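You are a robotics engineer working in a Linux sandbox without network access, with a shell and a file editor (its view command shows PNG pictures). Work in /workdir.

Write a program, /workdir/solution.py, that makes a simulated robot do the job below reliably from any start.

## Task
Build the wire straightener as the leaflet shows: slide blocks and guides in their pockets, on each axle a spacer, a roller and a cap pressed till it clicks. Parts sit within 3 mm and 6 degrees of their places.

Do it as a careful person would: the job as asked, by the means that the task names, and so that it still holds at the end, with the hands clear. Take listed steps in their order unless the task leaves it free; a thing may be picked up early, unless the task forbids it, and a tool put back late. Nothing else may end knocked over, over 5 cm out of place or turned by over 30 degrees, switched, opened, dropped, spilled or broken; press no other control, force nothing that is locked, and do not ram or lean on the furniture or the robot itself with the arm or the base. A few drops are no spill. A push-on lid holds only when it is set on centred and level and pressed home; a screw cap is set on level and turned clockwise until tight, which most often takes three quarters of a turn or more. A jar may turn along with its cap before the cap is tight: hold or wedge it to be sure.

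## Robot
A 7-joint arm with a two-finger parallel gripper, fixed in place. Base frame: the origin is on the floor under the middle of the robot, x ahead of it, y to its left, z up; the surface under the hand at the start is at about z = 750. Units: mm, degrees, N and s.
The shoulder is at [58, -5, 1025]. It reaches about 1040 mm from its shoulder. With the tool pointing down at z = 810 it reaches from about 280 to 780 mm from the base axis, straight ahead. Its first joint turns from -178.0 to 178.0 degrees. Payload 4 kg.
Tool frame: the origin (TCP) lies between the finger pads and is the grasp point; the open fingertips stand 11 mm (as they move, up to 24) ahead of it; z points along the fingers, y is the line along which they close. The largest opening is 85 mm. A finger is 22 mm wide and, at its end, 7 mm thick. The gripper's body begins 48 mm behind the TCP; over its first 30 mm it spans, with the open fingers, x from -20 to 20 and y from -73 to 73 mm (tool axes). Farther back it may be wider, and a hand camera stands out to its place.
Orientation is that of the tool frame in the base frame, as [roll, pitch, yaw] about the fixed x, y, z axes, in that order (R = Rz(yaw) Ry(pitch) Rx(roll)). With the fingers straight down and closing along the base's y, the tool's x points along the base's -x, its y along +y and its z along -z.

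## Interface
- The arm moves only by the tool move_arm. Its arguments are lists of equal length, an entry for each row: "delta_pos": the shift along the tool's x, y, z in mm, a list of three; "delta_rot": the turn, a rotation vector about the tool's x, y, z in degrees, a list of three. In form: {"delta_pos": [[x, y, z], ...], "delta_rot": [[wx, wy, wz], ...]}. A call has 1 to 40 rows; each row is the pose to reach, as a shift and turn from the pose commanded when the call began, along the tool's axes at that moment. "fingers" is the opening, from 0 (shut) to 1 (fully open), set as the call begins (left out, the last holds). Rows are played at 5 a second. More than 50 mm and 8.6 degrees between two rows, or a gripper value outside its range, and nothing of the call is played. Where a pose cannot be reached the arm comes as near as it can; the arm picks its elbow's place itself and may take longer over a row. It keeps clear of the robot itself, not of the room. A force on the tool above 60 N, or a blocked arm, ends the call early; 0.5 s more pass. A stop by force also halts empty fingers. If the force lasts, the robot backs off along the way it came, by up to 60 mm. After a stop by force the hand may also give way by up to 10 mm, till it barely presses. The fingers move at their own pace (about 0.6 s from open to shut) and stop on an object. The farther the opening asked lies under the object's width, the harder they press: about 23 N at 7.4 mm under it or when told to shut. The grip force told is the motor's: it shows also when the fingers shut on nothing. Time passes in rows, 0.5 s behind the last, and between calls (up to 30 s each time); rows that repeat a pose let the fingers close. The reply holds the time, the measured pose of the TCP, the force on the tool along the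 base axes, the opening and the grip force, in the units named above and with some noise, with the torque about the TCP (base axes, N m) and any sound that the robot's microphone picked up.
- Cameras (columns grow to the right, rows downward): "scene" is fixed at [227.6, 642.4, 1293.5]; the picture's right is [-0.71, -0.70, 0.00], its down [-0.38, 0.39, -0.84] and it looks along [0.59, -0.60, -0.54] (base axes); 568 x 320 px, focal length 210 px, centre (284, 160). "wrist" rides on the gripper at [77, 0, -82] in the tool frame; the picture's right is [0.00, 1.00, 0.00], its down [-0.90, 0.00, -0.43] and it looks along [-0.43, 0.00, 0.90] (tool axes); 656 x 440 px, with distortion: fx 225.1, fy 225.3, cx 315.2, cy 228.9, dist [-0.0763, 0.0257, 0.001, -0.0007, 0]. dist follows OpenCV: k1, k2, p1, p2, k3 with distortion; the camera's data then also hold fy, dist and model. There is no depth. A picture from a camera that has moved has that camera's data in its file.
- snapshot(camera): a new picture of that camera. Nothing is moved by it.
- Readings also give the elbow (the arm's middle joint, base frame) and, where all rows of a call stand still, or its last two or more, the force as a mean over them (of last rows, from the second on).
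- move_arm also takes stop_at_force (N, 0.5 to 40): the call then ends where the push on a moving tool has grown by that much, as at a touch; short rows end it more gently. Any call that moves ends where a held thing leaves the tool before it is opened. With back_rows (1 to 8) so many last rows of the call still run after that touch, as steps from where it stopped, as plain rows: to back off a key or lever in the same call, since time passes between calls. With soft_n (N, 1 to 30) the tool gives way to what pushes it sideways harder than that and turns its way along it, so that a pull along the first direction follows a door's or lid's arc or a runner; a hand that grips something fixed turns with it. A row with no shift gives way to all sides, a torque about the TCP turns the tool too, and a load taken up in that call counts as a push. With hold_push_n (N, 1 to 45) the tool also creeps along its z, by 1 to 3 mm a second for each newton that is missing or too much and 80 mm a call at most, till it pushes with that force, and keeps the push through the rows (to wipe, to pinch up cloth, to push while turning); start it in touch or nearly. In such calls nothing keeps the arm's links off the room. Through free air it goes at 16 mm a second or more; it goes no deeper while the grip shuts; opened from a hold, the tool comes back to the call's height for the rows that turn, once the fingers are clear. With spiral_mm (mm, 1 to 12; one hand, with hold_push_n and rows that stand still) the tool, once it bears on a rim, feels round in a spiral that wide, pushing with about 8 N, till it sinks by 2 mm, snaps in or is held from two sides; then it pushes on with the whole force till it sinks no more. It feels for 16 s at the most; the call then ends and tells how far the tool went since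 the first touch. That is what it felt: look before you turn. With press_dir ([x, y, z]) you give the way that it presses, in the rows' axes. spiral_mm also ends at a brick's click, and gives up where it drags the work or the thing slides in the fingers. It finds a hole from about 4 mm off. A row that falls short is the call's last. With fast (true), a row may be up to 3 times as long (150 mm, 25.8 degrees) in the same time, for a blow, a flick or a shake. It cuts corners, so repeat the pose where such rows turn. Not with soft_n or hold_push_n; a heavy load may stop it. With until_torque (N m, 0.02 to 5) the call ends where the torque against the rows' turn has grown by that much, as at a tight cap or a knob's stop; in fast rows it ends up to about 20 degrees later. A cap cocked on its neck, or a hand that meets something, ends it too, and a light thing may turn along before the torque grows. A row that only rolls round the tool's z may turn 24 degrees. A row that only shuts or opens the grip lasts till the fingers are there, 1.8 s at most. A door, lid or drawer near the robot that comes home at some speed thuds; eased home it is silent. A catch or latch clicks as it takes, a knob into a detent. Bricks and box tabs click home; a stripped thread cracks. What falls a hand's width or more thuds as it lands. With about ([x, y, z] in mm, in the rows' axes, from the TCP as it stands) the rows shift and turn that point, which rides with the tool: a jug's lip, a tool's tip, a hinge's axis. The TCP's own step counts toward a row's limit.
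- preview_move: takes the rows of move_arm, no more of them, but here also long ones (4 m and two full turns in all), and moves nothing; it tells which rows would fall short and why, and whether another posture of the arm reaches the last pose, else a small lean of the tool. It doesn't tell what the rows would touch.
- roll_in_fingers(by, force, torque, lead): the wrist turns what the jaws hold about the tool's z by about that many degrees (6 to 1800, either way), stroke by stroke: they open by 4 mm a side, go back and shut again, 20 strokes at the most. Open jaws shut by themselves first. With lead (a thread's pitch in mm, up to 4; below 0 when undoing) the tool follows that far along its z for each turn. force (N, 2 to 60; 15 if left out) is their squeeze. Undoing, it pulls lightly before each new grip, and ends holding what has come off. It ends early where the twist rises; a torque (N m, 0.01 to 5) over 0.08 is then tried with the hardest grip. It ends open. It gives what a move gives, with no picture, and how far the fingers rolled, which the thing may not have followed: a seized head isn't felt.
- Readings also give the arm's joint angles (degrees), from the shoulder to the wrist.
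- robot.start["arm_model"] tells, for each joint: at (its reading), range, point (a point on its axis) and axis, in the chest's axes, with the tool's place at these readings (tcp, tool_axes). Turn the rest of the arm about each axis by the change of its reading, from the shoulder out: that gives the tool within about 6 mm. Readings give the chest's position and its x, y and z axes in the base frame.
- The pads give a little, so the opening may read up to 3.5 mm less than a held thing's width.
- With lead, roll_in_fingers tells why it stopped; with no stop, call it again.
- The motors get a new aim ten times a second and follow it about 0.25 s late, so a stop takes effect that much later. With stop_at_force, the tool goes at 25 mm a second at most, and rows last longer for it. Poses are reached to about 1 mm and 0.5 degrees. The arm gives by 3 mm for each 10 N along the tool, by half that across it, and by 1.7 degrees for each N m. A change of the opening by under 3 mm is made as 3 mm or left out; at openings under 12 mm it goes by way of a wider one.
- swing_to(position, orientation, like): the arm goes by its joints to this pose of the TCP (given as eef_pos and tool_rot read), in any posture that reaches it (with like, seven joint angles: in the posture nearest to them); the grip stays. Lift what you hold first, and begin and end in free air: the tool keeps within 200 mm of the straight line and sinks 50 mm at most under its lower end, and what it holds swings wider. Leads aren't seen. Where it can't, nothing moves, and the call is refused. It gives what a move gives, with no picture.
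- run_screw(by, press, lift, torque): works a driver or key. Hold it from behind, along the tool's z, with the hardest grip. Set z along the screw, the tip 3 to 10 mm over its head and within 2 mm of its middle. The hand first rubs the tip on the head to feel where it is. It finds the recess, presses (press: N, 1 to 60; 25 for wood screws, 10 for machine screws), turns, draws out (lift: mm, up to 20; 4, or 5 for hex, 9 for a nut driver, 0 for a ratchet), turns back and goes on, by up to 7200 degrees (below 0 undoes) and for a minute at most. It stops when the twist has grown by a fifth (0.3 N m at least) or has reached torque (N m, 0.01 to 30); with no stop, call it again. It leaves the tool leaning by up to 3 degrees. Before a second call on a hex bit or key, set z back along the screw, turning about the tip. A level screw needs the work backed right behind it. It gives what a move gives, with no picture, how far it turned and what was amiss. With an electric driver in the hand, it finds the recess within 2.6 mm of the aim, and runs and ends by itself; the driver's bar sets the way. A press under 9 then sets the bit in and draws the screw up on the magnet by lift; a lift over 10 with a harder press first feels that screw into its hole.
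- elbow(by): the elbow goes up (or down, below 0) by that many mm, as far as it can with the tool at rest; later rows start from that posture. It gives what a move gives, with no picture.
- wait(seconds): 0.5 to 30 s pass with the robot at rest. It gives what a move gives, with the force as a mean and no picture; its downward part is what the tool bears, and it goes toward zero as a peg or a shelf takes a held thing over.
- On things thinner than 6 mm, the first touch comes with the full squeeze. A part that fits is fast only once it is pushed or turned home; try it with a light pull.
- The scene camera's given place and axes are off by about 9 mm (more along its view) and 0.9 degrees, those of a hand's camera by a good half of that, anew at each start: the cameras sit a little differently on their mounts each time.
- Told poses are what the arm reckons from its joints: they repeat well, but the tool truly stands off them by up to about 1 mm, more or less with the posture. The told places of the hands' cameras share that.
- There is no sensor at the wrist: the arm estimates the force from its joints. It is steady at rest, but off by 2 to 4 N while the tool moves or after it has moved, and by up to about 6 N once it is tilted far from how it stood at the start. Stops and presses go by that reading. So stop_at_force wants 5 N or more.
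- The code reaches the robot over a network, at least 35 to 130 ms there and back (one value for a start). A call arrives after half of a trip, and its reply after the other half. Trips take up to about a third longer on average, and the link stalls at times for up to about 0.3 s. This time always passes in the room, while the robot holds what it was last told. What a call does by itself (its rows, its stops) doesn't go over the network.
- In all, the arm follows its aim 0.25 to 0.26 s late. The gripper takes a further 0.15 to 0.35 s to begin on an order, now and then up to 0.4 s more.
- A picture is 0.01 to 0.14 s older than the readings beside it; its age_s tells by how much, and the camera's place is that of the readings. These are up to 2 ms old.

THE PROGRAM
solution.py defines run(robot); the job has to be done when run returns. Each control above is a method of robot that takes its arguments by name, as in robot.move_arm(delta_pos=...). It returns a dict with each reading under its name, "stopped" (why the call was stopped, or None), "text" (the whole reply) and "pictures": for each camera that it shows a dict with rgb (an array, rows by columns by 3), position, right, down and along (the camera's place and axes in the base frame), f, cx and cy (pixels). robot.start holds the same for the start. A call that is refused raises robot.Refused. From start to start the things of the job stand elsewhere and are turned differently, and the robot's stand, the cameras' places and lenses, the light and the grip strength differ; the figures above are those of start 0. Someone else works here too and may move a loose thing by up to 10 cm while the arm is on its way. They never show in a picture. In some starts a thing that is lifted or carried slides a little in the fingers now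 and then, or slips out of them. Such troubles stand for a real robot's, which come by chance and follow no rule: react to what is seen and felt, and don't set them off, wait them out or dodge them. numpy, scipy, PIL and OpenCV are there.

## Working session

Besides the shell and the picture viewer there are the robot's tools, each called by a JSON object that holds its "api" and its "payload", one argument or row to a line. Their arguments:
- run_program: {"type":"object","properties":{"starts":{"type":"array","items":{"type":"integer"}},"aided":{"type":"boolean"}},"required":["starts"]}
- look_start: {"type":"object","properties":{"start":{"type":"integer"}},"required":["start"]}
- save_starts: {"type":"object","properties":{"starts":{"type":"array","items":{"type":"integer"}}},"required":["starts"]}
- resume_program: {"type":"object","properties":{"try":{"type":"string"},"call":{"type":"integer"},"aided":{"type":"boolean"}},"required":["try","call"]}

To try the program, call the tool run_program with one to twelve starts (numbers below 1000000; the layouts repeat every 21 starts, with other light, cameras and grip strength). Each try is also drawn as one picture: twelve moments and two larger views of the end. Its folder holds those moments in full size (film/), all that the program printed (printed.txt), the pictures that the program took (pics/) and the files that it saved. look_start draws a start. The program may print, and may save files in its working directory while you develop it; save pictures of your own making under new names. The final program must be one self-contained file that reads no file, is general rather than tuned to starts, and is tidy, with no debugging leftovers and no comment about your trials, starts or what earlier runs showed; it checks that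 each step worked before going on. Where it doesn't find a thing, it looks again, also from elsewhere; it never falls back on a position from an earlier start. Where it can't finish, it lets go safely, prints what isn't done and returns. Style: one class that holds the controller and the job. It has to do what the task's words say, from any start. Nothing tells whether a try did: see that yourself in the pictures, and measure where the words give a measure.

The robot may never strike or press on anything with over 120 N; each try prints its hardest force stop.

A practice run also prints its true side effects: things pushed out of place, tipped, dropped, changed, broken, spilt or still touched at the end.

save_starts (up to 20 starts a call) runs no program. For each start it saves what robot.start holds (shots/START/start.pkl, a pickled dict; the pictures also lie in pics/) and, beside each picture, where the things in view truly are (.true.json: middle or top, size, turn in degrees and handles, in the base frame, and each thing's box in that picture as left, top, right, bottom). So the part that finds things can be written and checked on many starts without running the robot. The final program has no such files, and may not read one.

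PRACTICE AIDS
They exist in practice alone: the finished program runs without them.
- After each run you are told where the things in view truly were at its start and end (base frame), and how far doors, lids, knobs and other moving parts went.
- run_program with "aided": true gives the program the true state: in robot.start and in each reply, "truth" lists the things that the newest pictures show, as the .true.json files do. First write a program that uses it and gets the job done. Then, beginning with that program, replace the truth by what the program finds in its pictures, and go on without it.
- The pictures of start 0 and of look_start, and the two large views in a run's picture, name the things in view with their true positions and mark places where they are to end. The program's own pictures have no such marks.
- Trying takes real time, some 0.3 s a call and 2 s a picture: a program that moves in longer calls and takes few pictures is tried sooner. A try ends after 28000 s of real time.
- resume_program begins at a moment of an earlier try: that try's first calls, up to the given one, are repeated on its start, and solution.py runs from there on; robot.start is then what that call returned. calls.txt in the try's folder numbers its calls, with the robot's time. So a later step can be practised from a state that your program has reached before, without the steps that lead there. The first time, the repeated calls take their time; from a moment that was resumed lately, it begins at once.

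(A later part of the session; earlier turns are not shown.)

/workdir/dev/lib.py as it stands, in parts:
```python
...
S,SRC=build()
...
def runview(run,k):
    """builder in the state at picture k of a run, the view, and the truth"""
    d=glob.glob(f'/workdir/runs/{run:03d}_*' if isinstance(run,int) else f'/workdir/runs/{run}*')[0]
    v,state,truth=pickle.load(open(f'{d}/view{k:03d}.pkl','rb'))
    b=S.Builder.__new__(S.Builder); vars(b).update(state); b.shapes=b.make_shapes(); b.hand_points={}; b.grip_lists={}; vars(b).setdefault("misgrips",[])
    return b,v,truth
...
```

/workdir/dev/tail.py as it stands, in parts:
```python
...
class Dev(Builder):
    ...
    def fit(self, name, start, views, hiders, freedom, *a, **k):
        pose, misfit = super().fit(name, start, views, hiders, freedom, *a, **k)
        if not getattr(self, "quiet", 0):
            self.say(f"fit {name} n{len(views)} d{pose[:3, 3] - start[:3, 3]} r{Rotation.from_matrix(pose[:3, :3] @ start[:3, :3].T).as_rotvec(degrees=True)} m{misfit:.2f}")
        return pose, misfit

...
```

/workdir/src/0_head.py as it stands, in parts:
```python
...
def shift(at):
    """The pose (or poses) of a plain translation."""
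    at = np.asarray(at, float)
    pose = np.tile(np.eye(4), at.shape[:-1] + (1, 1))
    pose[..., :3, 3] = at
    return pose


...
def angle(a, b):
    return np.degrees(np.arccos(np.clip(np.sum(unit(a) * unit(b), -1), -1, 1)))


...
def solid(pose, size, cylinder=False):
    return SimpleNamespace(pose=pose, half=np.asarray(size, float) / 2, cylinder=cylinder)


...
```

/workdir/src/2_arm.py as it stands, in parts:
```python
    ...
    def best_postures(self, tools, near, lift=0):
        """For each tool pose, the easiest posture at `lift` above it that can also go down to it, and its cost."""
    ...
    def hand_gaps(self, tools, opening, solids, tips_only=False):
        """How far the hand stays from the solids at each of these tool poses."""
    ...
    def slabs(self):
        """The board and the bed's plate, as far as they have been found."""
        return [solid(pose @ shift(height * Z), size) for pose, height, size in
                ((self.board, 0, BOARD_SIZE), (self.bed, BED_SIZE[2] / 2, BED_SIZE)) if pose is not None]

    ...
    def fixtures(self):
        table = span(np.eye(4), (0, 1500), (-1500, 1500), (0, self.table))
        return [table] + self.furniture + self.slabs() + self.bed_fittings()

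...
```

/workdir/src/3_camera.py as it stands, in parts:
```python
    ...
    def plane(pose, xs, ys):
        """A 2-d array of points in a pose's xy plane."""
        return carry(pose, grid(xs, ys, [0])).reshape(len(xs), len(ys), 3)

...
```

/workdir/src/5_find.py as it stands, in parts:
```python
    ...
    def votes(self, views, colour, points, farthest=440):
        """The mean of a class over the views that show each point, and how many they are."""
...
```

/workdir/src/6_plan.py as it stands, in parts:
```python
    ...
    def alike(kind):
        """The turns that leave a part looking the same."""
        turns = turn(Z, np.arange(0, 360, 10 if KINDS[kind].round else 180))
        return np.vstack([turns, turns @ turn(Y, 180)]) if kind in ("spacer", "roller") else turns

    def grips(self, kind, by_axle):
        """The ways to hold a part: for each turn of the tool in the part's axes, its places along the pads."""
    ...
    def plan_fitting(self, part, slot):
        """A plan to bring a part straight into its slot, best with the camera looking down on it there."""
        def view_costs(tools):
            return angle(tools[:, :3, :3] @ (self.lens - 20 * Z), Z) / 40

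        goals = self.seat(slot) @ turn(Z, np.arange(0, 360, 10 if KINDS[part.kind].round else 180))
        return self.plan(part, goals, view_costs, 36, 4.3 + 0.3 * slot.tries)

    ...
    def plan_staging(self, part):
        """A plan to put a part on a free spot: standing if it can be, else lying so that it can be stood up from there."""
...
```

```bash
cd /workdir; cat src/5_find.py; cat dev/lib.py dev/tail.py dev/mk.sh dev/t_tmp.py dev/lg.sh
```

```text
    # ---------------------------------------------------------------- finding things

    def ground(self, points):
        """The height of what is fixed or fitted under these points."""
        heights = np.full(points.shape[:-1], self.table)
        for body in self.slabs() + self.bed_fittings() + self.fitted_bodies():
            local = abs((points[..., :2] - body.pose[:2, 3]) @ body.pose[:2, :2])
            over = norm(local, axis=-1) < body.half[0] if body.cylinder else (local < body.half[:2]).all(-1)
            heights[over] = np.maximum(heights[over], body.pose[2, 3] + body.half[2])
        return heights

    @staticmethod
    def match(image, points, size, yaws):
        """Where a rectangle best covers the image's 1s, with -1s before it and to its sides: the quality and the pose."""
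        pitch = norm(points[0, 1] - points[0, 0])
        half = int((np.hypot(*size[:2]) / 2 + 30) / pitch)
        cells = grid(*[np.arange(-half, half + 1) * pitch] * 2).reshape(2 * half + 1, -1, 2)
        results = []
        for yaw in yaws:
            local = cells @ turn(Z, yaw)[:2, :2]
            out = (abs(local) - np.array(size[:2]) / 2).max(-1)
            inside, around = out < 0, (out > 0) & (out < 30) & (local[..., 0] < size[0] / 2)
            kernel = inside / inside.sum() - around / around.sum()
            _, best, _, (col, row) = cv2.minMaxLoc(cv2.filter2D(image, -1, kernel / 2, borderType=cv2.BORDER_CONSTANT))
            results.append((best, shift(points[row, col]) @ turn(Z, yaw)))
        return max(results, key=lambda result: result[0])

    def find_board(self):
        """Finds the board roughly, from high above, and takes its wood as the measure of colour."""
        points = self.plane(shift((self.table + BOARD_SIZE[2]) * Z), np.arange(250, 1050, 4), np.arange(-600, 900, 4))
        rgb, self.board, self.bed = np.zeros(points.shape), None, None
        for count, aside in enumerate(self.random.uniform(-30, 30) + np.array([220, 30, -200, 400])):
            view = self.look_at(np.array([580, aside, self.table]), Z - 0.3 * X, 390, spin=0)
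            rgb += self.sample(view, "rgb", points) * (self.sample(view, "clear", points) > 0.99)[..., None]
            seen, shares = rgb.any(-1), rgb / (rgb.sum(-1, keepdims=True) + 0.02)
            warm = shares[..., 0] - shares[..., 1]
            wood = (2 * ramp(warm - np.percentile(warm[seen], 10), 0.02, 0.09) - 1) * seen  # as against the green mat
            quality, top = self.match(wood, points, BOARD_SIZE, np.arange(-30, 31, 2))
            if count and quality > 0.66 - 0.08 * count:
                self.board = top @ shift(-BOARD_SIZE[2] / 2 * Z)
                self.white = WOOD / np.median(shares[seen & (self.ground(points) > self.table)], 0)
                return
        raise RuntimeError("the kit board can't be found")

    def find_furniture(self, views):
        """Marks off the shelf and the leaflet behind the board, and the carton beside it (without views: on both sides)."""
        floor, back = self.board @ shift(-BOARD_SIZE[2] / 2 * Z), BOARD_SIZE[0] / 2 + FREE_BEHIND
        self.furniture = [span(floor, (back, 600), (-900, -60), (-20, 700)),
                          span(floor @ shift(back * X) @ turn(Y, 15), (0, 400), (-100, 900), (-100, 700))]
        xs, ys = np.arange(-300, back - 30, 3), np.arange(-600, 601, 3)
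        brown = np.ones((len(xs), len(ys)), bool)
        if views:
            brown = self.votes(views, "brown", self.plane(floor, xs, ys), 900)[0] > 0.85
        brown &= abs(ys) > BOARD_SIZE[1] / 2 + 25
        brown = cv2.morphologyEx(brown.astype(np.uint8), cv2.MORPH_OPEN, np.ones((30, 30), np.uint8))
        for col, row, cols, rows, _ in cv2.connectedComponentsWithStats(brown)[2][1:]:
            near = min(ys[col], ys[col + cols - 1], key=abs)
            middle = [xs[row + rows // 2], near + np.sign(near) * CARTON_SIZE[1] / 2, CARTON_SIZE[2] / 2]
            pose, misfit = floor @ shift(middle), 1.0
            if views:
                pose, misfit = self.fit("carton", pose, views, self.slabs(), RESTING, (22, 16, 10, 5, 3, 2, 2))
            self.furniture.append(solid(pose, np.add(CARTON_SIZE, 2)) if misfit < 0.35 else
                                  span(floor, (xs[row] - 25, xs[row + rows - 1] + 25), (0.98 * near, 2 * near),
                                       (0, CARTON_SIZE[2] + 2)))

    def find_bed(self, views):
        """Finds the bed on the board; tells whether it did."""
        self.bed = None
        points = self.plane(self.board @ shift((BOARD_SIZE[2] / 2 + BED_SIZE[2]) * Z),
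                            *(np.arange(-size / 2, size / 2, 2) for size in BOARD_SIZE[:2]))
        _, top = self.match(2 * self.votes(views, "iron", points)[0] - 1, points, BED_SIZE, [0])
        top[:3, :3] = self.board[:3, :3]
        self.bed = top @ shift(-BED_SIZE[2] * Z)
        self.bed, misfit = self.fit("bed", self.bed, views, self.bed_fittings(), RESTING)
        return misfit < 0.55

    def survey_views(self, stray=(0.0, 0.0)):
        """Pictures of the whole bench, in three rows."""
        return [self.look_at(target, Z - 0.2 * X + np.append(stray, 0) / 100, 250, spin=spin)
                for x, ys, spin in ((-125, SURVEY_ROW, 0), (-10, SURVEY_ROW[::-1], 180), (120, SURVEY_ROW, 180))
                for target in carry(self.board, grid([x], ys, [0]) + [*stray, 0])]

    def survey(self, views=None):
        """Finds all loose parts anew; in fresh pictures, from somewhat other places, if none are given."""
        views = views or self.survey_views(self.random.uniform(-35, 35, 2))
        self.loose = []
        self.scan(views, self.board[:3, 3] - 85 * X, (295, 520))

    def orient(self):
        """Finds the camera's place, the board, the bed and the parts: first by sight, then with the height as felt."""
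        self.find_board()
        self.find_furniture([])
        views = self.survey_views()
        for height_known in (False, True):
            if height_known:
                self.table = self.feel_board() - BOARD_SIZE[2]
            if not self.calibrate(views, height_known):
                raise RuntimeError("the camera couldn't be calibrated")
            self.board, misfit = self.fit("board", self.board, views, [], RESTING, (22, 16, 10, 5, 3, 2, 2))
            self.find_furniture(views)
            if misfit > 0.55 or not self.find_bed(views):
                raise RuntimeError("the board and the bed can't be made out")
            self.survey(views)
        self.oriented = True

    def feel_board(self):
        """The height of the board's top, from gentle touches on two free spots."""
        self.fingers(0)
        tip, heights = np.interp(0, *FINGER_REACH), []
        for spot in self.free_spots()[:2]:
            tools = shift(spot + tip * Z) @ self.facing(np.arange(0, 360, 30), 0)
            tool = tools[self.best_postures(tools, self.joints, LIFT)[1].argmin()]
            self.arrive(tool)
            if self.move(shift(12 * Z) @ tool, step=12, stop_at_force=10) and self.push(26, 8):
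                heights.append(self.tool[2, 3] - tip)
            self.rise(LIFT, step=12)
        if len(heights) < 2 or np.ptp(heights) > 3:
            raise RuntimeError("the board's height couldn't be felt")
        return np.mean(heights)

    def votes(self, views, colour, points, farthest=440):
        """The mean of a class over the views that show each point, and how many they are."""
        total, count = np.zeros((2,) + points.shape[:-1], np.float32)
        walls, fittings = self.furniture + self.slabs(), self.bed_fittings() + self.fitted_bodies()
        by_bed = self.gaps(points[..., None, :], self.slabs()[1:], 60) < 60
        for view in views:
            pixels, eye = self.project(view, points), self.camera(view)[:3, 3]
            value = self.read(view, colour, pixels)
            seen = (self.read(view, "clear", pixels) > 0.99) & ((points - eye) ** 2 @ np.ones(3) < farthest ** 2)
            missed = seen & (value < 0.3)
            seen[missed] = ~self.blocked(points[missed], eye, walls)
            missed &= seen & by_bed
            seen[missed] = ~self.blocked(points[missed], eye, fittings)
            total += seen * value
            count += seen
        return total / np.maximum(count, 2), count

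    def spots(self, views, colour, middle, half):
        """Places where the views agree on a colour, the likeliest first."""
        pitch = 2.5
        points = self.plane(shift(middle), *(np.arange(-reach, reach, pitch) for reach in half))
        points[..., 2] = self.ground(points) + (11 if colour == "dark" else 6)

        def share(name, blur):
            return cv2.GaussianBlur(self.votes(views, name, points)[0], (0, 0), blur / pitch)

        scores = np.sqrt(share("steel", 7) * share("dark", 7)) * 1.4 if colour == "dark" else share(colour, 3.5)
        tops = (scores > 0.35) & (scores == cv2.dilate(scores, np.ones((9, 9), np.uint8)))
        return points[tops][np.argsort(-scores[tops])]

    @staticmethod
    def probes(kind):
        """Points on a part's hull; points that should show its colour and points that shouldn't; and their weights."""
        size = np.array(KINDS[kind].size, float)
        if KINDS[kind].round:
            hull = np.vstack([circle(size[0] / 2, z * size[2] / 2, 10) for z in (-1, 0, 1)])
        else:
            hull = np.delete(grid(*[(-1, 0, 1)] * 3), 13, 0) * size / 2
        within, beyond = hull * (1 - 3 / size), hull * (1 + 4 / size)
        if kind == "roller":
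            within, beyond = (circle(radius, size[2] / 2, 14) for radius in (np.mean(RING_RADII), 13))
        return hull, np.vstack([within, beyond]), np.repeat([1, -1], len(within)) / len(within)

    def guesses(self, kind, point, views):
        """Rough poses of a part resting near a point, with their scores: the best of each way to stand, lie or lean."""
        spec, pitch = KINDS[kind], 1.5
        size, (hull, probes, weights) = spec.size, self.probes(kind)
        half = int((14 + norm(size) / 2) / pitch) + 4
        cells = self.plane(shift(point), *[np.arange(-half, half + 1) * pitch] * 2)
        floor = self.ground(cells)
        levels = floor.min() + pitch * np.arange(-4, (np.ptp(floor) + norm(size)) / pitch + 5)
        volume = self.votes(views, spec.colour, cells[:, :, None] * [1, 1, 0] + levels[:, None] * Z)[0].ravel()
        steps = grid(*[np.arange(-8, 9)] * 2)
        steps = steps[(norm(steps, axis=1) < 8.5) & (steps.sum(1) % 2 == 0)]
        origins = ((half + steps) @ [len(floor), 1]).astype(int)
        if spec.round:
            ways = [(0, [0], [0])] + [(90, yaws, [0]) for yaws in np.arange(0, 360, 12).reshape(2, 3, 5).swapaxes(0, 1)]
        else:
            ways = [(0, [0], spins) for spins in np.arange(0, 180, 10).reshape(2, -1)]
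            ways += [(90, np.arange(0, 180, 12), [spin]) for spin in (0, 90)]
        ways += [(tilt, np.arange(0, 360, 24), [0] if spec.round else np.arange(0, 180, 30)) for tilt in (28, 48, 70)]
        found = []
        for tilt, yaws, spins in ways:
            turns = (turn(Z, np.ravel(yaws))[:, None] @ turn(Y, tilt) @ turn(Z, spins)).reshape(-1, 4, 4)
            outer, probed = carry(turns, hull)[:, None], carry(turns, probes)[:, None]
            under, beside = (origins[:, None] + np.rint(points[..., :2] / pitch).astype(int) @ [len(floor), 1]
                             for points in (outer, probed))
            heights = (floor.ravel()[under] - outer[..., 2]).max(-1)
            layers = np.rint((heights[..., None] + probed[..., 2] - levels[0]) / pitch).astype(int)
            scores = volume[beside * len(levels) + layers] @ weights
            i, j = np.unravel_index(scores.argmax(), scores.shape)
            pose = shift([*(point[:2] + pitch * steps[j]), heights[i, j]]) @ turns[i]
            found.append(SimpleNamespace(kind=kind, pose=pose, score=scores[i, j], tilt=tilt, examined=False))
        return found

    def identify(self, colour, point, views, others):
        """The part that best explains a spot of colour, if any does."""
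        views = [view for view in views if self.sample(view, "clear", point[None])[0] > 0.99]
        views = sorted(views, key=lambda view: norm(self.camera(view)[:3, 3] - point)
                       + 0.4 * norm(self.project(view, point) - view.centre))[:4]
        hiders = [body for body in self.fixtures() + others if self.gaps(point[None, None], [body], 50)[0] < 50]
        guesses = [guess for kind, spec in KINDS.items() if spec.colour == colour
                   for guess in self.guesses(kind, point, views)]
        best = max(guess.score for guess in guesses)
        if best < 0.15:
            return None
        found = [guess for guess in guesses if guess.score > (0.6 if guess.tilt else 0.4) * best]
        for part in found:
            leans = part.tilt % 90 > 0
            part.pose, part.misfit = self.fit(part.kind, part.pose, views, hiders, FREE if leans else RESTING)
            if leans:
                gap = self.gaps(carry(part.pose, self.corners(part.kind))[None], hiders, 8)[0]
                part.pose, misfit = self.fit(part.kind, shift(-gap * Z) @ part.pose, views, hiders, LEANING, (4, 3, 2, 2))
                part.misfit = misfit + 0.08
            _, probes, weights = self.probes(part.kind)
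            score = self.votes(views, colour, carry(part.pose, probes))[0] @ weights
            part.misfit += 0.5 * ramp(score, 0.2, 0.05)
            part.score = 0.4 * score - part.misfit
        part = max(found, key=lambda part: part.score)
        self.turn_right_way(part, views, hiders)
        part.sure &= all(other.score < part.score - 0.1 for other in found
                         if other.kind != part.kind or abs(other.pose[:3, 2] @ part.pose[:3, 2]) < 0.94)
        return part

    def lacking(self):
        """The kinds of which fewer loose parts are known than are still needed."""
        return [kind for kind in KINDS if sum(part.kind == kind for part in self.loose)
                < sum(slot.kind == kind and not slot.filled for slot in self.slots)]

    def scan(self, views, middle, half):
        """Brings the list of loose parts up to date within a rectangle around a point."""
        def shown(point):
            return (abs(point - middle)[:2] < np.subtract(half, 8)).all() and self.votes(views, "dark", point[None])[1] > 1

        unseen = [part for part in self.loose if not shown(part.pose[:3, 3])]
        self.loose = list(unseen)
        for colour in ("blue", "yellow", "red", "dark"):
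            points = self.spots(views, colour, middle, half)
            points = points[self.gaps(points[:, None], self.furniture) > -3]
            on_bed = self.ground(points) > self.table + BOARD_SIZE[2] + 1
            for point, raised in sorted(zip(points, on_bed), key=lambda spot: spot[1]):
                enough = all(KINDS[kind].colour != colour for kind in self.lacking())
                bodies = self.part_bodies()
                if (raised and enough) or self.gaps(point[None, None], bodies)[0] < 3:
                    continue
                part = self.identify(colour, point, views, bodies)
                if part and part.misfit < (0.5 if raised else 0.68) and self.gaps(part.pose[None, None, :3, 3], bodies)[0] > 3:
                    self.loose.append(part)

    def examine(self, part):
        """Looks closely at a part till its pose is certain; gives it as now seen, or None if it isn't there."""
        point, kind, views = part.pose[:3, 3], part.kind, []
        for count in range(1, 6):
            side = turn(Z, (0, 0, 180, 90, 270)[count - 1])[:3, :3] @ unit(part.marked * [1, 1, 0] - 0.05 * X)
            views.append(self.look_at(point, Z + 0.8 * (count > 1) * side, 175, views))
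            if count == 1:
                continue
            self.scan(views, point, (70, 70))
            for other in self.loose:
                other.examined |= norm(other.pose[:3, 3] - point) < 40
            near = [other for other in self.loose if other.kind == kind and norm(other.pose[:3, 3] - point) < 25]
            if not near:
                if count > 2:
                    return None
                continue
            part = min(near, key=lambda other: norm(other.pose[:3, 3] - point))
            if part.sure and part.misfit < 0.3 + 0.05 * count and (count > 2 or part.pose[2, 2] > 0.99):
                break
        return part

    def search(self, point):
        """Looks for parts that have moved or fallen around a point."""
        point = np.append(point[:2], self.table + BOARD_SIZE[2])
        views = []
        for way in (Z, Z - 0.5 * Y, Z + 0.5 * Y):
            views.append(self.look_at(point, way, 260, views))
        self.scan(views, point, (150, 170))
import sys, glob, pickle, numpy as np, cv2
from types import SimpleNamespace
def build(extra=''):
    src=''.join(open(f).read() for f in sorted(glob.glob('/workdir/src/[0-9]_*.py')))
    src=src.replace('part = max(found','self.last = found; part = max(found')
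    ns={'__name__':'sol'}; exec(compile(src+extra,'/workdir/solution.py','exec'),ns); return SimpleNamespace(**ns),src
S,SRC=build()
RUNS={int(f.split('start')[1].split('/')[0]):f for f in sorted(glob.glob('/workdir/runs/00[78]_start*/data.pkl'))}
def load(n):
    d=pickle.load(open(RUNS[n],'rb'))
    b=S.Builder(SimpleNamespace(start=d['start']))
    V=[]
    for l in d['log']:
        b.tool,b.opening=l['tool'],l['opening']; v=b.make_view(l['pic']); v.tag=l['tag']; v.truth=l['truth']; V.append(v)
    b.board=d['board'].copy()
    return b,V,d
def loadc(n):
    b,V,d=load(n)
    M=pickle.load(open('/workdir/dev/mounts.pkl','rb'))
    b.mount,b.table,b.white,b.board,b.bed=M[n]; b.furniture=[S.span(b.board,(-135,85),(390,630),(-6,104))]
    b.lens=(np.linalg.inv(V[0].tool)@b.camera(V[0]))[:3,3]
    return b,V,d
def crop(b,v,p,r=40,size=200):
    c=b.project(v,np.array(p,float)); dist=np.linalg.norm(b.camera(v)[:3,3]-p); k=size/(2*r*225/dist)
    M=np.array([[k,0,size/2-k*c[0]],[0,k,size/2-k*c[1]]])
    return cv2.warpAffine(np.clip(v.rgb,0,255).astype(np.uint8),M,(size,size),flags=cv2.INTER_CUBIC),M
def sheet(ims,cols,out):
    ims=list(ims)
    while len(ims)%cols: ims.append(ims[0]*0)
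    cv2.imwrite(out,np.vstack([np.hstack(ims[i:i+cols]) for i in range(0,len(ims),cols)])[...,::-1])
def draw(b,v,name,pose,r=40,size=240,hiders=(),at=None):
    im,M=crop(b,v,pose[:3,3] if at is None else at,r,size); im=im.copy()
    a,ac,off,clear,px=b.edges(v,name,pose,2,list(hiders)+b.fingers_in(v))
    for p,q,c in zip(b.project(v,a),b.project(v,a+ac*off[:,None]),clear):
        p=M@np.r_[p,1]; q=M@np.r_[q,1]
        if c>.3: cv2.line(im,tuple(p.round().astype(int)),tuple(q.round().astype(int)),(255,0,255),1)
        cv2.circle(im,tuple(p.round().astype(int)),1,(0,255,0) if c>.5 else (255,0,0),-1)
    return im
def kind_of(t):
    k=[k for k in S.KINDS if k in t['name']]; return k[0] if k else None
def centre_of(p):
    return p.pose[:3,3]+(p.pose[:3,2]*15.5 if p.kind=='block' else 0)
def err(p,t,off):
    c=np.array(t['centre'])+off
    if p.kind=='block':
        d=min((p.pose[:3,3]+s*15.5*p.pose[:3,2]-c for s in(1,-1)),key=np.linalg.norm)
    else: d=p.pose[:3,3]-c
    tilt=S.angle(p.pose[:3,2],S.Z); tilt=min(tilt,180-tilt); tt=min(t['tilt'],180-t['tilt'])
    dy=0
    if not S.KINDS[p.kind].round and not t['tilt']: dy=(np.degrees(np.arctan2(p.pose[1,1],p.pose[0,1]))-t['yaw']+90)%180-90
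    return d,tilt-tt,dy
class Fake:
    """kinematic stand-in: swing_to/move_arm go exactly where asked"""
    class Refused(Exception): pass
    def __init__(s,start): s.start=start; s.log=[]; s.r={k:start[k] for k in ('eef_pos','tool_rot','joint angles','grip_width','wrist_force')}; s.r['stopped']=None
    def swing_to(s,position,orientation,like):
        s.log.append(np.abs(np.array(like)-s.r['joint angles']).max()); s.r.update({'eef_pos':position,'tool_rot':orientation,'joint angles':like}); return s.r
def runview(run,k):
    """builder in the state at picture k of a run, the view, and the truth"""
    d=glob.glob(f'/workdir/runs/{run:03d}_*' if isinstance(run,int) else f'/workdir/runs/{run}*')[0]
    v,state,truth=pickle.load(open(f'{d}/view{k:03d}.pkl','rb'))
    b=S.Builder.__new__(S.Builder); vars(b).update(state); b.shapes=b.make_shapes(); b.hand_points={}; b.grip_lists={}; vars(b).setdefault("misgrips",[])
    return b,v,truth
np.set_printoptions(suppress=True,precision=2,linewidth=200)


# ---- development wrapper
import time as _time, traceback as _tb, pickle as _pk
np.set_printoptions(suppress=True, precision=1, linewidth=200)
_LOG = open("log.txt", "w", buffering=1)


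class _Robot:
    def __init__(self, robot):
        self._r, self.start, self.Refused = robot, robot.start, robot.Refused
        self.calls, self.time, self.truth, self.pics = 0, robot.start.get("time_s", 0), robot.start.get("truth"), 0

    def __getattr__(self, name):
        def call(**kw):
            r = getattr(self._r, name)(**kw)
            self.calls += 1
            self.time = r.get("time_s", self.time)
            if r.get("truth"):
                self.truth = r["truth"]
            if name == "snapshot":
                self.pics += 1
            elif name != "swing_to" or r["stopped"]:
                o = {k: v for k, v in kw.items() if k not in ("delta_pos", "delta_rot")}
                d = np.array(kw.get("delta_pos", [[0, 0, 0]])[-1])
                _LOG.write(f"        #{self.calls} {name} {d} {o} -> {np.array(r['eef_pos'])} F{np.array(r['wrist_force'])} w{r['grip_width']} {(r['stopped'] or '')[:70]} {r.get('heard') or ''}\n")
            return r
        return call


def _short(v):
    if isinstance(v, np.ndarray):
        if v.shape == (4, 4):
            return f"<{v[:3, 3]} z{(v[:3, 2] * 100).round().astype(int)} yaw{np.degrees(np.arctan2(v[1, 1], v[0, 1])):.0f}>"
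        return str(v) if v.size < 8 else "arr"
    if isinstance(v, SimpleNamespace):
        return "view" if hasattr(v, "rgb") else "{" + " ".join(f"{k}={_short(x)}" for k, x in vars(v).items() if k not in ("marked",)) + "}"
    if isinstance(v, (list, tuple)):
        return "[" + ", ".join(_short(x) for x in v) + "]" if len(v) < 4 else f"list{len(v)}"
    return f"{v:.2f}" if isinstance(v, float) else str(v)


class Dev(Builder):
    depth = 0

    def say(self, text):
        _LOG.write(f"{self.robot.time:6.1f} r{_time.time() - _T0:.0f} #{self.robot.calls} p{self.robot.pics} {' ' * self.depth}{text}\n")

    def look(self):
        view = super().look()
        state = {k: v for k, v in vars(self).items() if k not in ("robot", "shapes", "hand_points", "grip_lists", "last")}
        _pk.dump((view, state, self.robot.truth), open(f"view{self.robot.pics:03d}.pkl", "wb")) if _SAVE else None
        return view

    def fit(self, name, start, views, hiders, freedom, *a, **k):
        pose, misfit = super().fit(name, start, views, hiders, freedom, *a, **k)
        if not getattr(self, "quiet", 0):
            self.say(f"fit {name} n{len(views)} d{pose[:3, 3] - start[:3, 3]} r{Rotation.from_matrix(pose[:3, :3] @ start[:3, :3].T).as_rotvec(degrees=True)} m{misfit:.2f}")
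        return pose, misfit

    def see_held(self, view):
        self.quiet, before = 1, self.held.grip
        seen = super().see_held(view)
        self.quiet = 0
        self.say(f"see_held {seen} d{self.held.grip[:3, 3] - before[:3, 3]}")
        return seen

    def scan(self, *a):
        self.quiet = 1
        super().scan(*a)
        self.quiet = 0


def _wrap(name):
    inner = getattr(Dev, name)

    def method(self, *a, **k):
        self.say(f"> {name} {_short(a) if name in _ARGS else ''}")
        self.depth += 1
        try:
            r = inner(self, *a, **k)
        except RuntimeError as e:
            self.say(f"! {name}: {e}")
            raise
        finally:
            self.depth -= 1
        if r is not None:
            self.say(f"< {name} {_short(r)}")
        if name == "survey":
            self.say(f"table {self.table:.1f} mount {self.mount[:3, 3]}")
        if name in ("survey", "search"):
            for p in self.loose:
                self.say("   " + _short(p))
        return r
    setattr(Dev, name, method)


_SAVE = True
MOST_SETBACKS = 12
_T0 = _time.time()
_ARGS = ("step", "search", "plan_staging", "examine")
for _n in ("orient feel_board survey step examine search plan_fitting plan_staging pick set_down insert recover feel_home inspect "
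           "press put_aside note_seated").split():
    if hasattr(Dev, _n):
        _wrap(_n)


def run(robot):
    t = _time.time()
    dev = Dev(_Robot(robot))
    try:
        dev.build()
    except Exception:
        print(_tb.format_exc()[-900:])
    print(f"sim {dev.robot.time:.0f}s calls {dev.robot.calls} pics {dev.robot.pics} real {_time.time() - t:.0f}s")
#!/bin/bash
cd /workdir
if [ "$1" = final ]; then cat src/[0-9]_*.py > solution.py; else cat src/[0-9]_*.py dev/tail.py > solution.py; fi
python -m py_compile solution.py && wc -l solution.py
from lib import *
ims=[]
for k in (45,46,47,48,50,51):
    b,v,truth=runview('019_start112',k); print(k,b.camera(v)[:3,3]); ims.append(cv2.resize(v.rgb,None,fx=.65,fy=.65,interpolation=cv2.INTER_AREA))
sheet(ims,3,'/tmp/a.png')
V=[runview('019_start112',k)[1] for k in list(range(45,64))]
for v in V: v.maps={}
for x in range(820,862,3):
    P=S.grid([x],np.arange(-70,-10,1.),np.arange(740,830,1.))
    vals=np.array([np.where(b.sample(v,'clear',P)>.99,b.sample(v,'rgb',P).mean(-1),np.nan) for v in V])
    vals/=np.nanmean(vals,1,keepdims=True)
    print(x,round(float(np.nanmean(np.nanstd(vals,0))),3),end='; ')
#!/bin/bash
# usage: lg.sh run from to [m]   (sim seconds; m = with moves)
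f=$(ls -d /workdir/runs/$1*)/log.txt
awk -v a=$2 -v b=$3 '/^ *[0-9]+\.[0-9] r/{t=$1} t>=a && t<=b' $f | if [ -z "$4" ]; then grep -v "move_arm"; else cat; fi | grep -v "^.*p[0-9]* *{kind=.*score\|> aim\|> plan_f\|> insert\|> pick\|! step\|! recover\|> note_s" | sed 's/ r[0-9]* #/ #/; s/stop_at_force/sf/; s/move_arm //; s/ examined=[A-Za-z]*//; s/ filled=False//; s/ presses=0//; s/^ *//; s/  */ /g; s/stopped in row.*force on the tool.*/STOP/' | cut -c1-${W:-190}
```

```bash
cd /workdir/dev; export OMP_NUM_THREADS=1 OPENBLAS_NUM_THREADS=1; cat > t_tmp.py <<'E'
from lib import *
b,v,truth=runview('019_start124',65)
for p in b.loose: print(p.kind,p.pose[:3,3],p.pose[:3,2],p.misfit)
for f in b.furniture: print('F',f.pose[:3,3],f.half,f.pose[:3,0])
print('board',b.board[:3,3],b.table,b.shoulder)
part=[p for p in b.loose if p.kind=='roller'][0]
G=b.grips('roller',False)
poses=part.pose@b.alike('roller')
rows=[]
for gi,g in enumerate(G):
    mid=g.tools[g.costs.argmin()]
    tools=poses@mid
    tilt=S.angle(tools[:,:3,2],-S.Z)
    ok=np.flatnonzero(tilt<75)
    if not len(ok): continue
    j,c=b.best_postures(tools[ok],S.EASY_POSTURE,S.LIFT)
    j0,c0=b.best_postures(tools[ok],S.EASY_POSTURE,0)
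    for k,i in enumerate(ok):
        if np.isfinite(c0[k]):
            t=tools[i]
            gaps=[b.hand_gaps(t[None],g.width+5,[f])[0] for f in b.furniture]
            gt=b.hand_gaps(t[None],g.width+5,b.fixtures()[:1])[0]
            rows.append((min(gaps),gi,g.width,tilt[i],np.degrees(np.arctan2(t[1,2],t[0,2])),t[2,0],c[k],c0[k],gt,*gaps))
rows.sort(reverse=True)
print(len(rows))
for r in rows[:25]: print(np.round(r,1))
E
python t_tmp.py; ls ../runs/019_start124 | head; ls ../runs/019_start124/film
```

```text
guide [492.55 -90.01 783.87] [0. 0. 1.] 0.09537947814174763
cap [ 771.68 -109.12  768.25] [-0. -0.  1.] 0.130095058006229
cap [ 605.77 -191.34  768.22] [-0. -0.  1.] 0.08841506680086753
cap [511.52 132.27 767.85] [-0.  0.  1.] 0.06419854917006751
cap [585.45 214.26 767.92] [-0.  0.  1.] 0.0993825889368043
cap [ 518.41 -215.33  757.8 ] [ 0. -1. -0.] 0.14850698277089203
guide [502.46 247.66 783.87] [-0. -0.  1.] 0.20176375487235032
roller [769.35 521.05 755.76] [0. 0. 1.] 0.13217671962385835
F [1038.5  -350.72 1090.73] [195. 420. 360.] [ 1. -0.  0.]
F [1114.88  529.23  988.76] [200. 500. 400.] [ 0.97 -0.   -0.26]
F [664.53 719.41 805.7 ] [ 88.   201.96  56.  ] [ 1. -0.  0.]
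board [634.43 129.37 755.74] 749.9 [  59.9    0.1 1024.9]
228
[-8.2 57.  32.  75.  78.5  1.   0.9  0.9 -9.2 20.  18.9 -8.2]
[ -8.2  51.   32.   75.   78.5  -1.    0.7   0.7 -75.5  20.   18.9  -8.2]
[ -8.2  15.   32.   75.   78.5  -1.    0.7   0.7 -75.5  20.   18.9  -8.2]
[-8.2 21.  32.  75.  78.5  1.   0.9  0.9 -9.2 20.  18.9 -8.2]
[-8.3 58.  32.  70.  78.5  0.9  0.8  0.8 -5.  20.  20.  -8.3]
[ -8.3  50.   32.   70.   78.5  -0.9   0.6   0.6 -65.1  20.   20.   -8.3]
[-8.3 22.  32.  70.  78.5  0.9  0.8  0.8 -5.  20.  20.  -8.3]
[ -8.3  14.   32.   70.   78.5  -0.9   0.6   0.6 -65.1  20.   20.   -8.3]
[-9.8 59.  32.  65.  78.5  0.9  0.7  0.8 -5.1 20.  20.  -9.8]
[ -9.8  49.   32.   65.   78.5  -0.9   0.6   0.6 -54.7  20.   20.   -9.8]
[-9.8 23.  32.  65.  78.5  0.9  0.7  0.8 -5.1 20.  20.  -9.8]
[ -9.8  13.   32.   65.   78.5  -0.9   0.6   0.6 -54.7  20.   20.   -9.8]
[-11.2  60.   32.   60.   78.5   0.9   0.7   0.7  -5.3  20.   20.  -11.2]
[-11.2  48.   32.   60.   78.5  -0.9   0.6   0.6 -43.9  20.   20.  -11.2]
[-11.2  24.   32.   60.   78.5   0.9   0.7   0.7  -5.3  20.   20.  -11.2]
[-11.2  12.   32.   60.   78.5  -0.9   0.6   0.6 -43.9  20.   20.  -11.2]
[-11.6  61.   32.   55.   78.5   0.8   0.6   0.6  -4.8  20.   20.  -11.6]
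[-11.6  47.   32.   55.   78.5  -0.8   0.6   0.6 -32.2  20.   20.  -11.6]
[-11.6  25.   32.   55.   78.5   0.8   0.6   0.6  -4.8  20.   20.  -11.6]
[-11.6  11.   32.   55.   78.5  -0.8   0.6   0.6 -32.2  20.   20.  -11.6]
[-12.4  60.   32.   60.   68.5   0.9   0.8   0.8  -5.3  20.   20.  -12.4]
[-12.4  48.   32.   60.   68.5  -0.9   0.6   0.6 -43.9  20.   20.  -12.4]
[-12.4  24.   32.   60.   68.5   0.9   0.8   0.8  -5.3  20.   20.  -12.4]
[-12.4  12.   32.   60.   68.5  -0.9   0.6   0.6 -43.9  20.   20.  -12.4]
[-12.6  59.   32.   65.   68.5   0.9   0.9   1.   -5.1  20.   20.  -12.6]
calls.txt
film
film.png
log.txt
pics
printed.txt
solution.py
view001.pkl
view002.pkl
view003.pkl
00_0s.png
01_23s.png
02_68s.png
03_119s.png
04_153s.png
05_193s.png
06_239s.png
07_298s.png
08_373s.png
09_524s.png
10_651s.png
11_802s.png
```

```bash
cd /workdir; grep -n "carton" runs/019_start124/log.txt runs/018_start124/log.txt | head; grep -h "fit carton" runs/01[6-9]*/log.txt | awk '{print $NF}' | tr '\n' ' '; cat dev/t_carton.py; cat runs/019_start124/printed.txt | tail -20
```

```text
runs/019_start124/log.txt:3:  39.5 r50 #34 p17  fit carton n15 d[-16.4  -4.9  -0. ] r[ 0.   0.  -0.2] m0.62
runs/019_start124/log.txt:36:  85.5 r136 #43 p17  fit carton n15 d[-16.5  -4.8  -0.1] r[ 0.   0.1 -0.1] m0.62
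runs/018_start124/log.txt:3:  40.4 r56 #34 p17  fit carton n15 d[-28.1  -5.1  -0.2] r[ 0.1  0.1 -0. ] m0.08
m0.09 m0.09 m0.10 m0.13 m0.09 m0.09 m0.09 m0.14 m0.09 m0.12 m0.10 m0.11 m0.08 m0.08 m0.10 m0.14 m0.10 m0.14 m0.13 m0.09 m0.09 m0.08 m0.08 m0.62 m0.62 m0.08 m0.09 m0.08 m0.09 from lib import *
import re
def test(tag,b,V,truth):
    f=b.fit
    def fit(name,start,*a):
        p,m=f(name,start,*a); print(tag,name,'start',start[:3,3]-b.board[:3,3],'fit',p[:3,3]-b.board[:3,3],'yaw %.1f'%np.degrees(np.arctan2(p[1,0],p[0,0])),round(m,2)); return p,m
    b.fit=fit; b.find_furniture(V)
    if len(b.furniture)!=3: print(tag,'N',len(b.furniture))
for n in RUNS:
    b,V,d=loadc(n); V=[v for v in V if 'survey' in str(v.tag)] or V
    for v in V: v.maps={}
    test(n,b,V,None)
for run,k1 in (('010_start4',16),('011_start15',16),('012_start2',18),('015_start134',17),('015_start140',20),('015_start143',17)):
    b=runview(run,k1+1)[0]; V=[runview(run,k)[1] for k in range(k1-(13 if k1==16 else 14),k1+1)]
    for v in V: v.maps={}
    test(run,b,V,None)
setback: there is no way to fetch the roller
setback: there is no way to fetch the roller
setback: there is no way to fetch the roller
setback: there is no way to fetch the roller
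setback: there is no way to fetch the roller
setback: there is no way to fetch the roller
setback: there is no way to fetch the roller
setback: there is no way to fetch the roller
setback: there is no way to fetch the roller
setback: there is no way to fetch the roller
setback: there is no way to fetch the roller
setback: there is no way to fetch the roller
not done: the roller at [-14.0, -33.0], the cap at [14.0, 66.0], the cap at [14.0, 0.0], the cap at [14.0, -66.0], the cap at [-14.0, 33.0], the cap at [-14.0, -33.0], the guide at [0.0, 112.0], the guide at [0.0, -112.0]
sim 802s calls 380 pics 114 real 809s
```

View /workdir/runs/019_start124/film/00_0s.png

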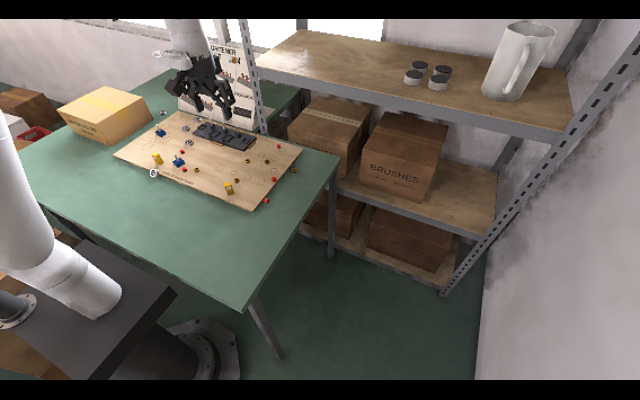

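```bash
cd /workdir/dev; export OMP_NUM_THREADS=1 OPENBLAS_NUM_THREADS=1; tail -n 8 ../runs/018_start124/printed.txt; cat > t_tmp.py <<'E'
from lib import *
b,v,truth=runview('019_start124',65)
V=[runview('019_start124',k)[1] for k in range(3,18)]
for v in V: v.maps={}
floor=b.board@S.shift(-6*S.Z)
xs, ys = np.arange(-300, 210 - 30, 3), np.arange(-600, 601, 3)
vt=b.votes(V,'brown',b.plane(floor,xs,ys),900)
cv2.imwrite('/tmp/a.png',cv2.resize(np.vstack([vt[0]*255,vt[1]*16]).astype(np.uint8),None,fx=2,fy=2))
for dx in range(-90,91,15):
    p,m=b.fit('carton',floor@S.shift([dx,510,55]),V,b.slabs(),S.RESTING,(22,16,10,5,3,2,2))
    print(dx,p[:3,3]-b.board[:3,3],round(m,2))
b.furniture[2]=S.solid(floor@S.shift([-25,510,55]),np.add(S.CARTON_SIZE,2))
part=[p for p in b.loose if p.kind=='roller'][0]
slot=[s for s in b.slots if s.kind=='roller' and not s.filled][0]; slot.tries=1
pl=b.plan_fitting(part,slot); print('fit',pl)
pl=b.plan_staging(part); print('stage',pl)
if pl: t=pl.start@pl.tool; print(t, S.angle(t[:3,2],-S.Z), [b.hand_gaps(t[None],pl.width+pl.extras[0],[f]) for f in b.furniture])
E
python t_tmp.py
```

```text
setback: the grip on the spacer is wrong
setback: the grip on the spacer is wrong
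setback: the grip on the spacer is wrong
setback: the grip on the spacer is wrong
setback: the grip on the spacer is wrong
setback: the grip on the spacer is wrong
not done: the spacer at [14.0, 66.0], the spacer at [14.0, 0.0], the spacer at [14.0, -66.0], the spacer at [-14.0, 33.0], the spacer at [-14.0, -33.0], the roller at [14.0, 66.0], the roller at [14.0, 0.0], the roller at [14.0, -66.0], the roller at [-14.0, 33.0], the roller at [-14.0, -33.0], the cap at [14.0, 66.0], the cap at [14.0, 0.0], the cap at [14.0, -66.0], the cap at [-14.0, 33.0], the cap at [-14.0, -33.0], the guide at [0.0, 112.0], the guide at [0.0, -112.0]
sim 612s calls 300 pics 90 real 740s
-90 [-24.89 511.27  48.69] 0.08
-75 [-24.87 511.32  48.71] 0.07
-60 [-24.85 511.29  48.72] 0.07
-45 [-24.87 511.33  48.75] 0.07
-30 [-24.88 511.25  48.75] 0.08
-15 [-24.87 511.3   48.75] 0.07
0 [-24.87 511.28  48.8 ] 0.07
15 [ 14.04 511.2   48.89] 0.62
30 [ 14.03 511.19  48.92] 0.62
45 [ 29.48 511.12  48.96] 0.66
60 [ 29.18 511.15  49.11] 0.67
75 [ 43.79 511.1   48.99] 0.71
90 [ 57.49 511.07  49.11] 0.74
fit None
stage namespace(start=array([[ -0.2 ,   0.98,   0.  , 769.35],
       [ -0.98,  -0.2 ,   0.  , 521.05],
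       [  0.  ,  -0.  ,   1.  , 755.76],
       [  0.  ,   0.  ,   0.  ,   1.  ]]), goal=array([[  0.17,   0.98,   0.  , 619.33],
       [ -0.98,   0.17,   0.  , -80.62],
       [  0.  ,   0.  ,   1.  , 767.74],
       [  0.  ,   0.  ,   0.  ,   1.  ]]), tool=array([[-0.64,  0.  , -0.77, 13.57],
       [ 0.  ,  1.  ,  0.  ,  0.  ],
       [ 0.77,  0.  , -0.64, 19.22],
       [ 0.  ,  0.  ,  0.  ,  1.  ]]), width=np.float64(32.0), extras=[14, 14])
[[  0.13   0.98   0.15 766.65]
 [  0.63  -0.2    0.75 507.76]
 [  0.77  -0.    -0.64 774.98]
 [  0.     0.     0.     1.  ]] 49.98338353682181 [array([20.]), array([20.]), array([3.])]
```

```bash
cd /workdir/dev; export OMP_NUM_THREADS=1 OPENBLAS_NUM_THREADS=1; grep -n "met something" ../runs/019_start112/log.txt | head; W=230 ./lg.sh 019_start112 215 330 m | grep -v "fit \|^.*kind=" | head -70
```

```text
247: 412.9 r448 #213 p49   ! pick: the fingers met something over the spacer
248: 412.9 r448 #213 p49  ! step: the fingers met something over the spacer
275: 471.4 r487 #236 p56   ! pick: the fingers met something over the spacer
276: 471.4 r487 #236 p56  ! step: the fingers met something over the spacer
303: 532.0 r527 #259 p63   ! pick: the fingers met something over the spacer
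304: 532.0 r527 #259 p63  ! step: the fingers met something over the spacer
#121 [-1.2 0.4 6.8] {'sf': 10} -> [747.6 80. 858.9] F[ 0.4 -1.1 -1.5] w18.0 
226.9 #122 p31 see_held True d[-0.4 0.1 -0. ]
#123 [-0. 0.2 3.3] {'sf': 8} -> [748.2 79.8 855.5] F[ 0.9 0.4 -1.1] w18.0 
228.1 #123 p31 > feel_home 
#124 [-1.7 0. 9.7] {'sf': 8} -> [748.7 79.7 845.7] F[0.5 0.2 0.3] w18.0 
#125 [-5.7 0. 32.6] {'sf': 8} -> [748.5 79.8 821.1] F[-0.4 -0.4 -0.3] w18.0 STOP
234.3 #125 p31 < feel_home True
#126 [0. 0. 0.] {'fingers': 0.3764705882352941} -> [748.6 79.8 821.1] F[-0.4 -0.4 -0.7] w32.0 
#127 [ 7.7 0. -44.3] {} -> [748.3 79.8 865.5] F[ 0.1 0.2 -0.9] w32.0 
237.7 #128 p32 < plan_fitting {start=<[ 603. -291.9 755.2] z[ 0 0 100] yaw-154> goal=<[748. 14.2 798.6] z[ 0 0 100] yaw-140> tool=<[-0. 0. 20.8] z[ 0 0 -100] yaw90> width=18.00 extras=[14, 14]}
#129 [0. 0. 0.] {'fingers': 0.3764705882352941} -> [748.4 79.8 865.8] F[ 0.3 0.2 -0.9] w32.0 
#133 [-1. -0.7 24.8] {'sf': 10} -> [ 603.7 -291.1 796.3] F[ 1. -0.3 -0.6] w32.0 
#134 [ 0.1 0.7 20.2] {'sf': 8} -> [ 602.8 -291. 775.8] F[ 0.1 -0.4 -0.5] w32.0 
#135 [0. 0. 0.] {'fingers': 0.0} -> [ 602.8 -291. 775.8] F[-0.7 -1. -1. ] w17.6 
#136 [ 0.2 -0.2 -45. ] {} -> [ 603.1 -290.8 821.2] F[ 0.8 0. -1.3] w17.6 
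#138 [-0.1 0.3 6.7] {'sf': 10} -> [747. 14.4 856.9] F[ 1.9 0.4 -0.5] w17.6 
255.3 #139 p34 see_held True d[-0.6 1.1 -0. ]
#140 [ 0.7 -1.8 2.8] {'sf': 8} -> [749.4 15. 854.3] F[ 1. -1.1 -1.1] w17.6 
256.5 #140 p34 > feel_home 
#141 [-0.1 0.1 10.2] {'sf': 8} -> [749.1 15. 844.2] F[ 0.7 -0.7 -0.9] w17.6 
#142 [-0.2 0.2 33.1] {'sf': 8} -> [749. 14.9 819.5] F[ 0.9 -1.9 -0.5] w17.6 STOP
262.8 #142 p34 < feel_home True
#143 [0. 0. 0.] {'fingers': 0.37176470588235294} -> [749. 14.9 819.5] F[ 1.2 -2. -0.9] w31.6 
#144 [ 0.3 -0.3 -45. ] {} -> [748.9 14.8 864. ] F[ 0.3 -0.6 -1.4] w31.6 
278.3 #154 p38 < plan_staging {start=<[ 728.5 -259.6 759.2] z[ 8 100 0] yaw176> goal=<[ 514.1 -100.1 770. ] z[-47 -17 87] yaw-70> tool=<[-21.4 0. 10.1] z[ 77 0 -64] yaw90> width=18.00 extras=[9, 14]}
#155 [0. 0. 0.] {'fingers': 0.3176470588235294} -> [ 710. -233.4 836. ] F[ 1.1 -0.4 -1.8] w26.8 
#159 [-15.4 -1.9 19.4] {'sf': 10} -> [ 731.3 -250. 801.2] F[ 1.3 -0.4 -0.5] w26.8 
#160 [-13.3 0.5 15.7] {'sf': 8} -> [ 730.3 -250.2 781. ] F[0.2 0.4 0.1] w26.8 
#161 [-0.6 -0.4 0. ] {'sf': 8} -> [ 731.4 -250.5 780.6] F[ 0.3 -0.4 1.4] w26.8 
#162 [-0.5 0.7 -0.4] {'sf': 8} -> [ 730.6 -250.5 780.3] F[ 1.2 -1. 1.5] w26.4 
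#163 [0. 0. 0.] {'fingers': 0.0} -> [ 729.5 -250.5 780.3] F[ 0.1 -2.9 -0.4] w17.6 
#164 [ 29.4 0.1 -34.8] {} -> [ 730.4 -249.1 825.4] F[-0.1 -0.9 -1.5] w17.6 
303.1 #164 p39 > set_down 
#167 [11.1 -0. 31.6] {'sf': 10} -> [526.4 -95.2 800.2] F[ 0.5 -0.6 -1.5] w17.6 
#168 [ 5.3 -0.6 13.6] {'sf': 6} -> [526.6 -94.7 789.3] F[-0.2 -1. 0.4] w17.6 STOP
#169 [0. 0. 0.] {'fingers': 0.37176470588235294} -> [526.6 -94.8 789.3] F[-0.3 -1. 0. ] w31.6 
#170 [-15.2 0.1 -42.3] {} -> [526.5 -94.5 834.5] F[-0.3 -2.1 -2. ] w31.6 
327.4 #174 p41 < plan_fitting {start=<[516.2 -98.4 766.8] z[ 0 0 100] yaw-139> goal=<[720.2 113.2 798.4] z[ 0 0 100] yaw-80> tool=<[ 1.9 0. 21.9] z[ -9 0 -100] yaw90> width=18.00 extras=[14, 14]}
#175 [0. 0. 0.] {'fingers': 0.3764705882352941} -> [ 490.5 -132.8 843.4] F[-0.3 -0.7 -1.6] w31.6 
```

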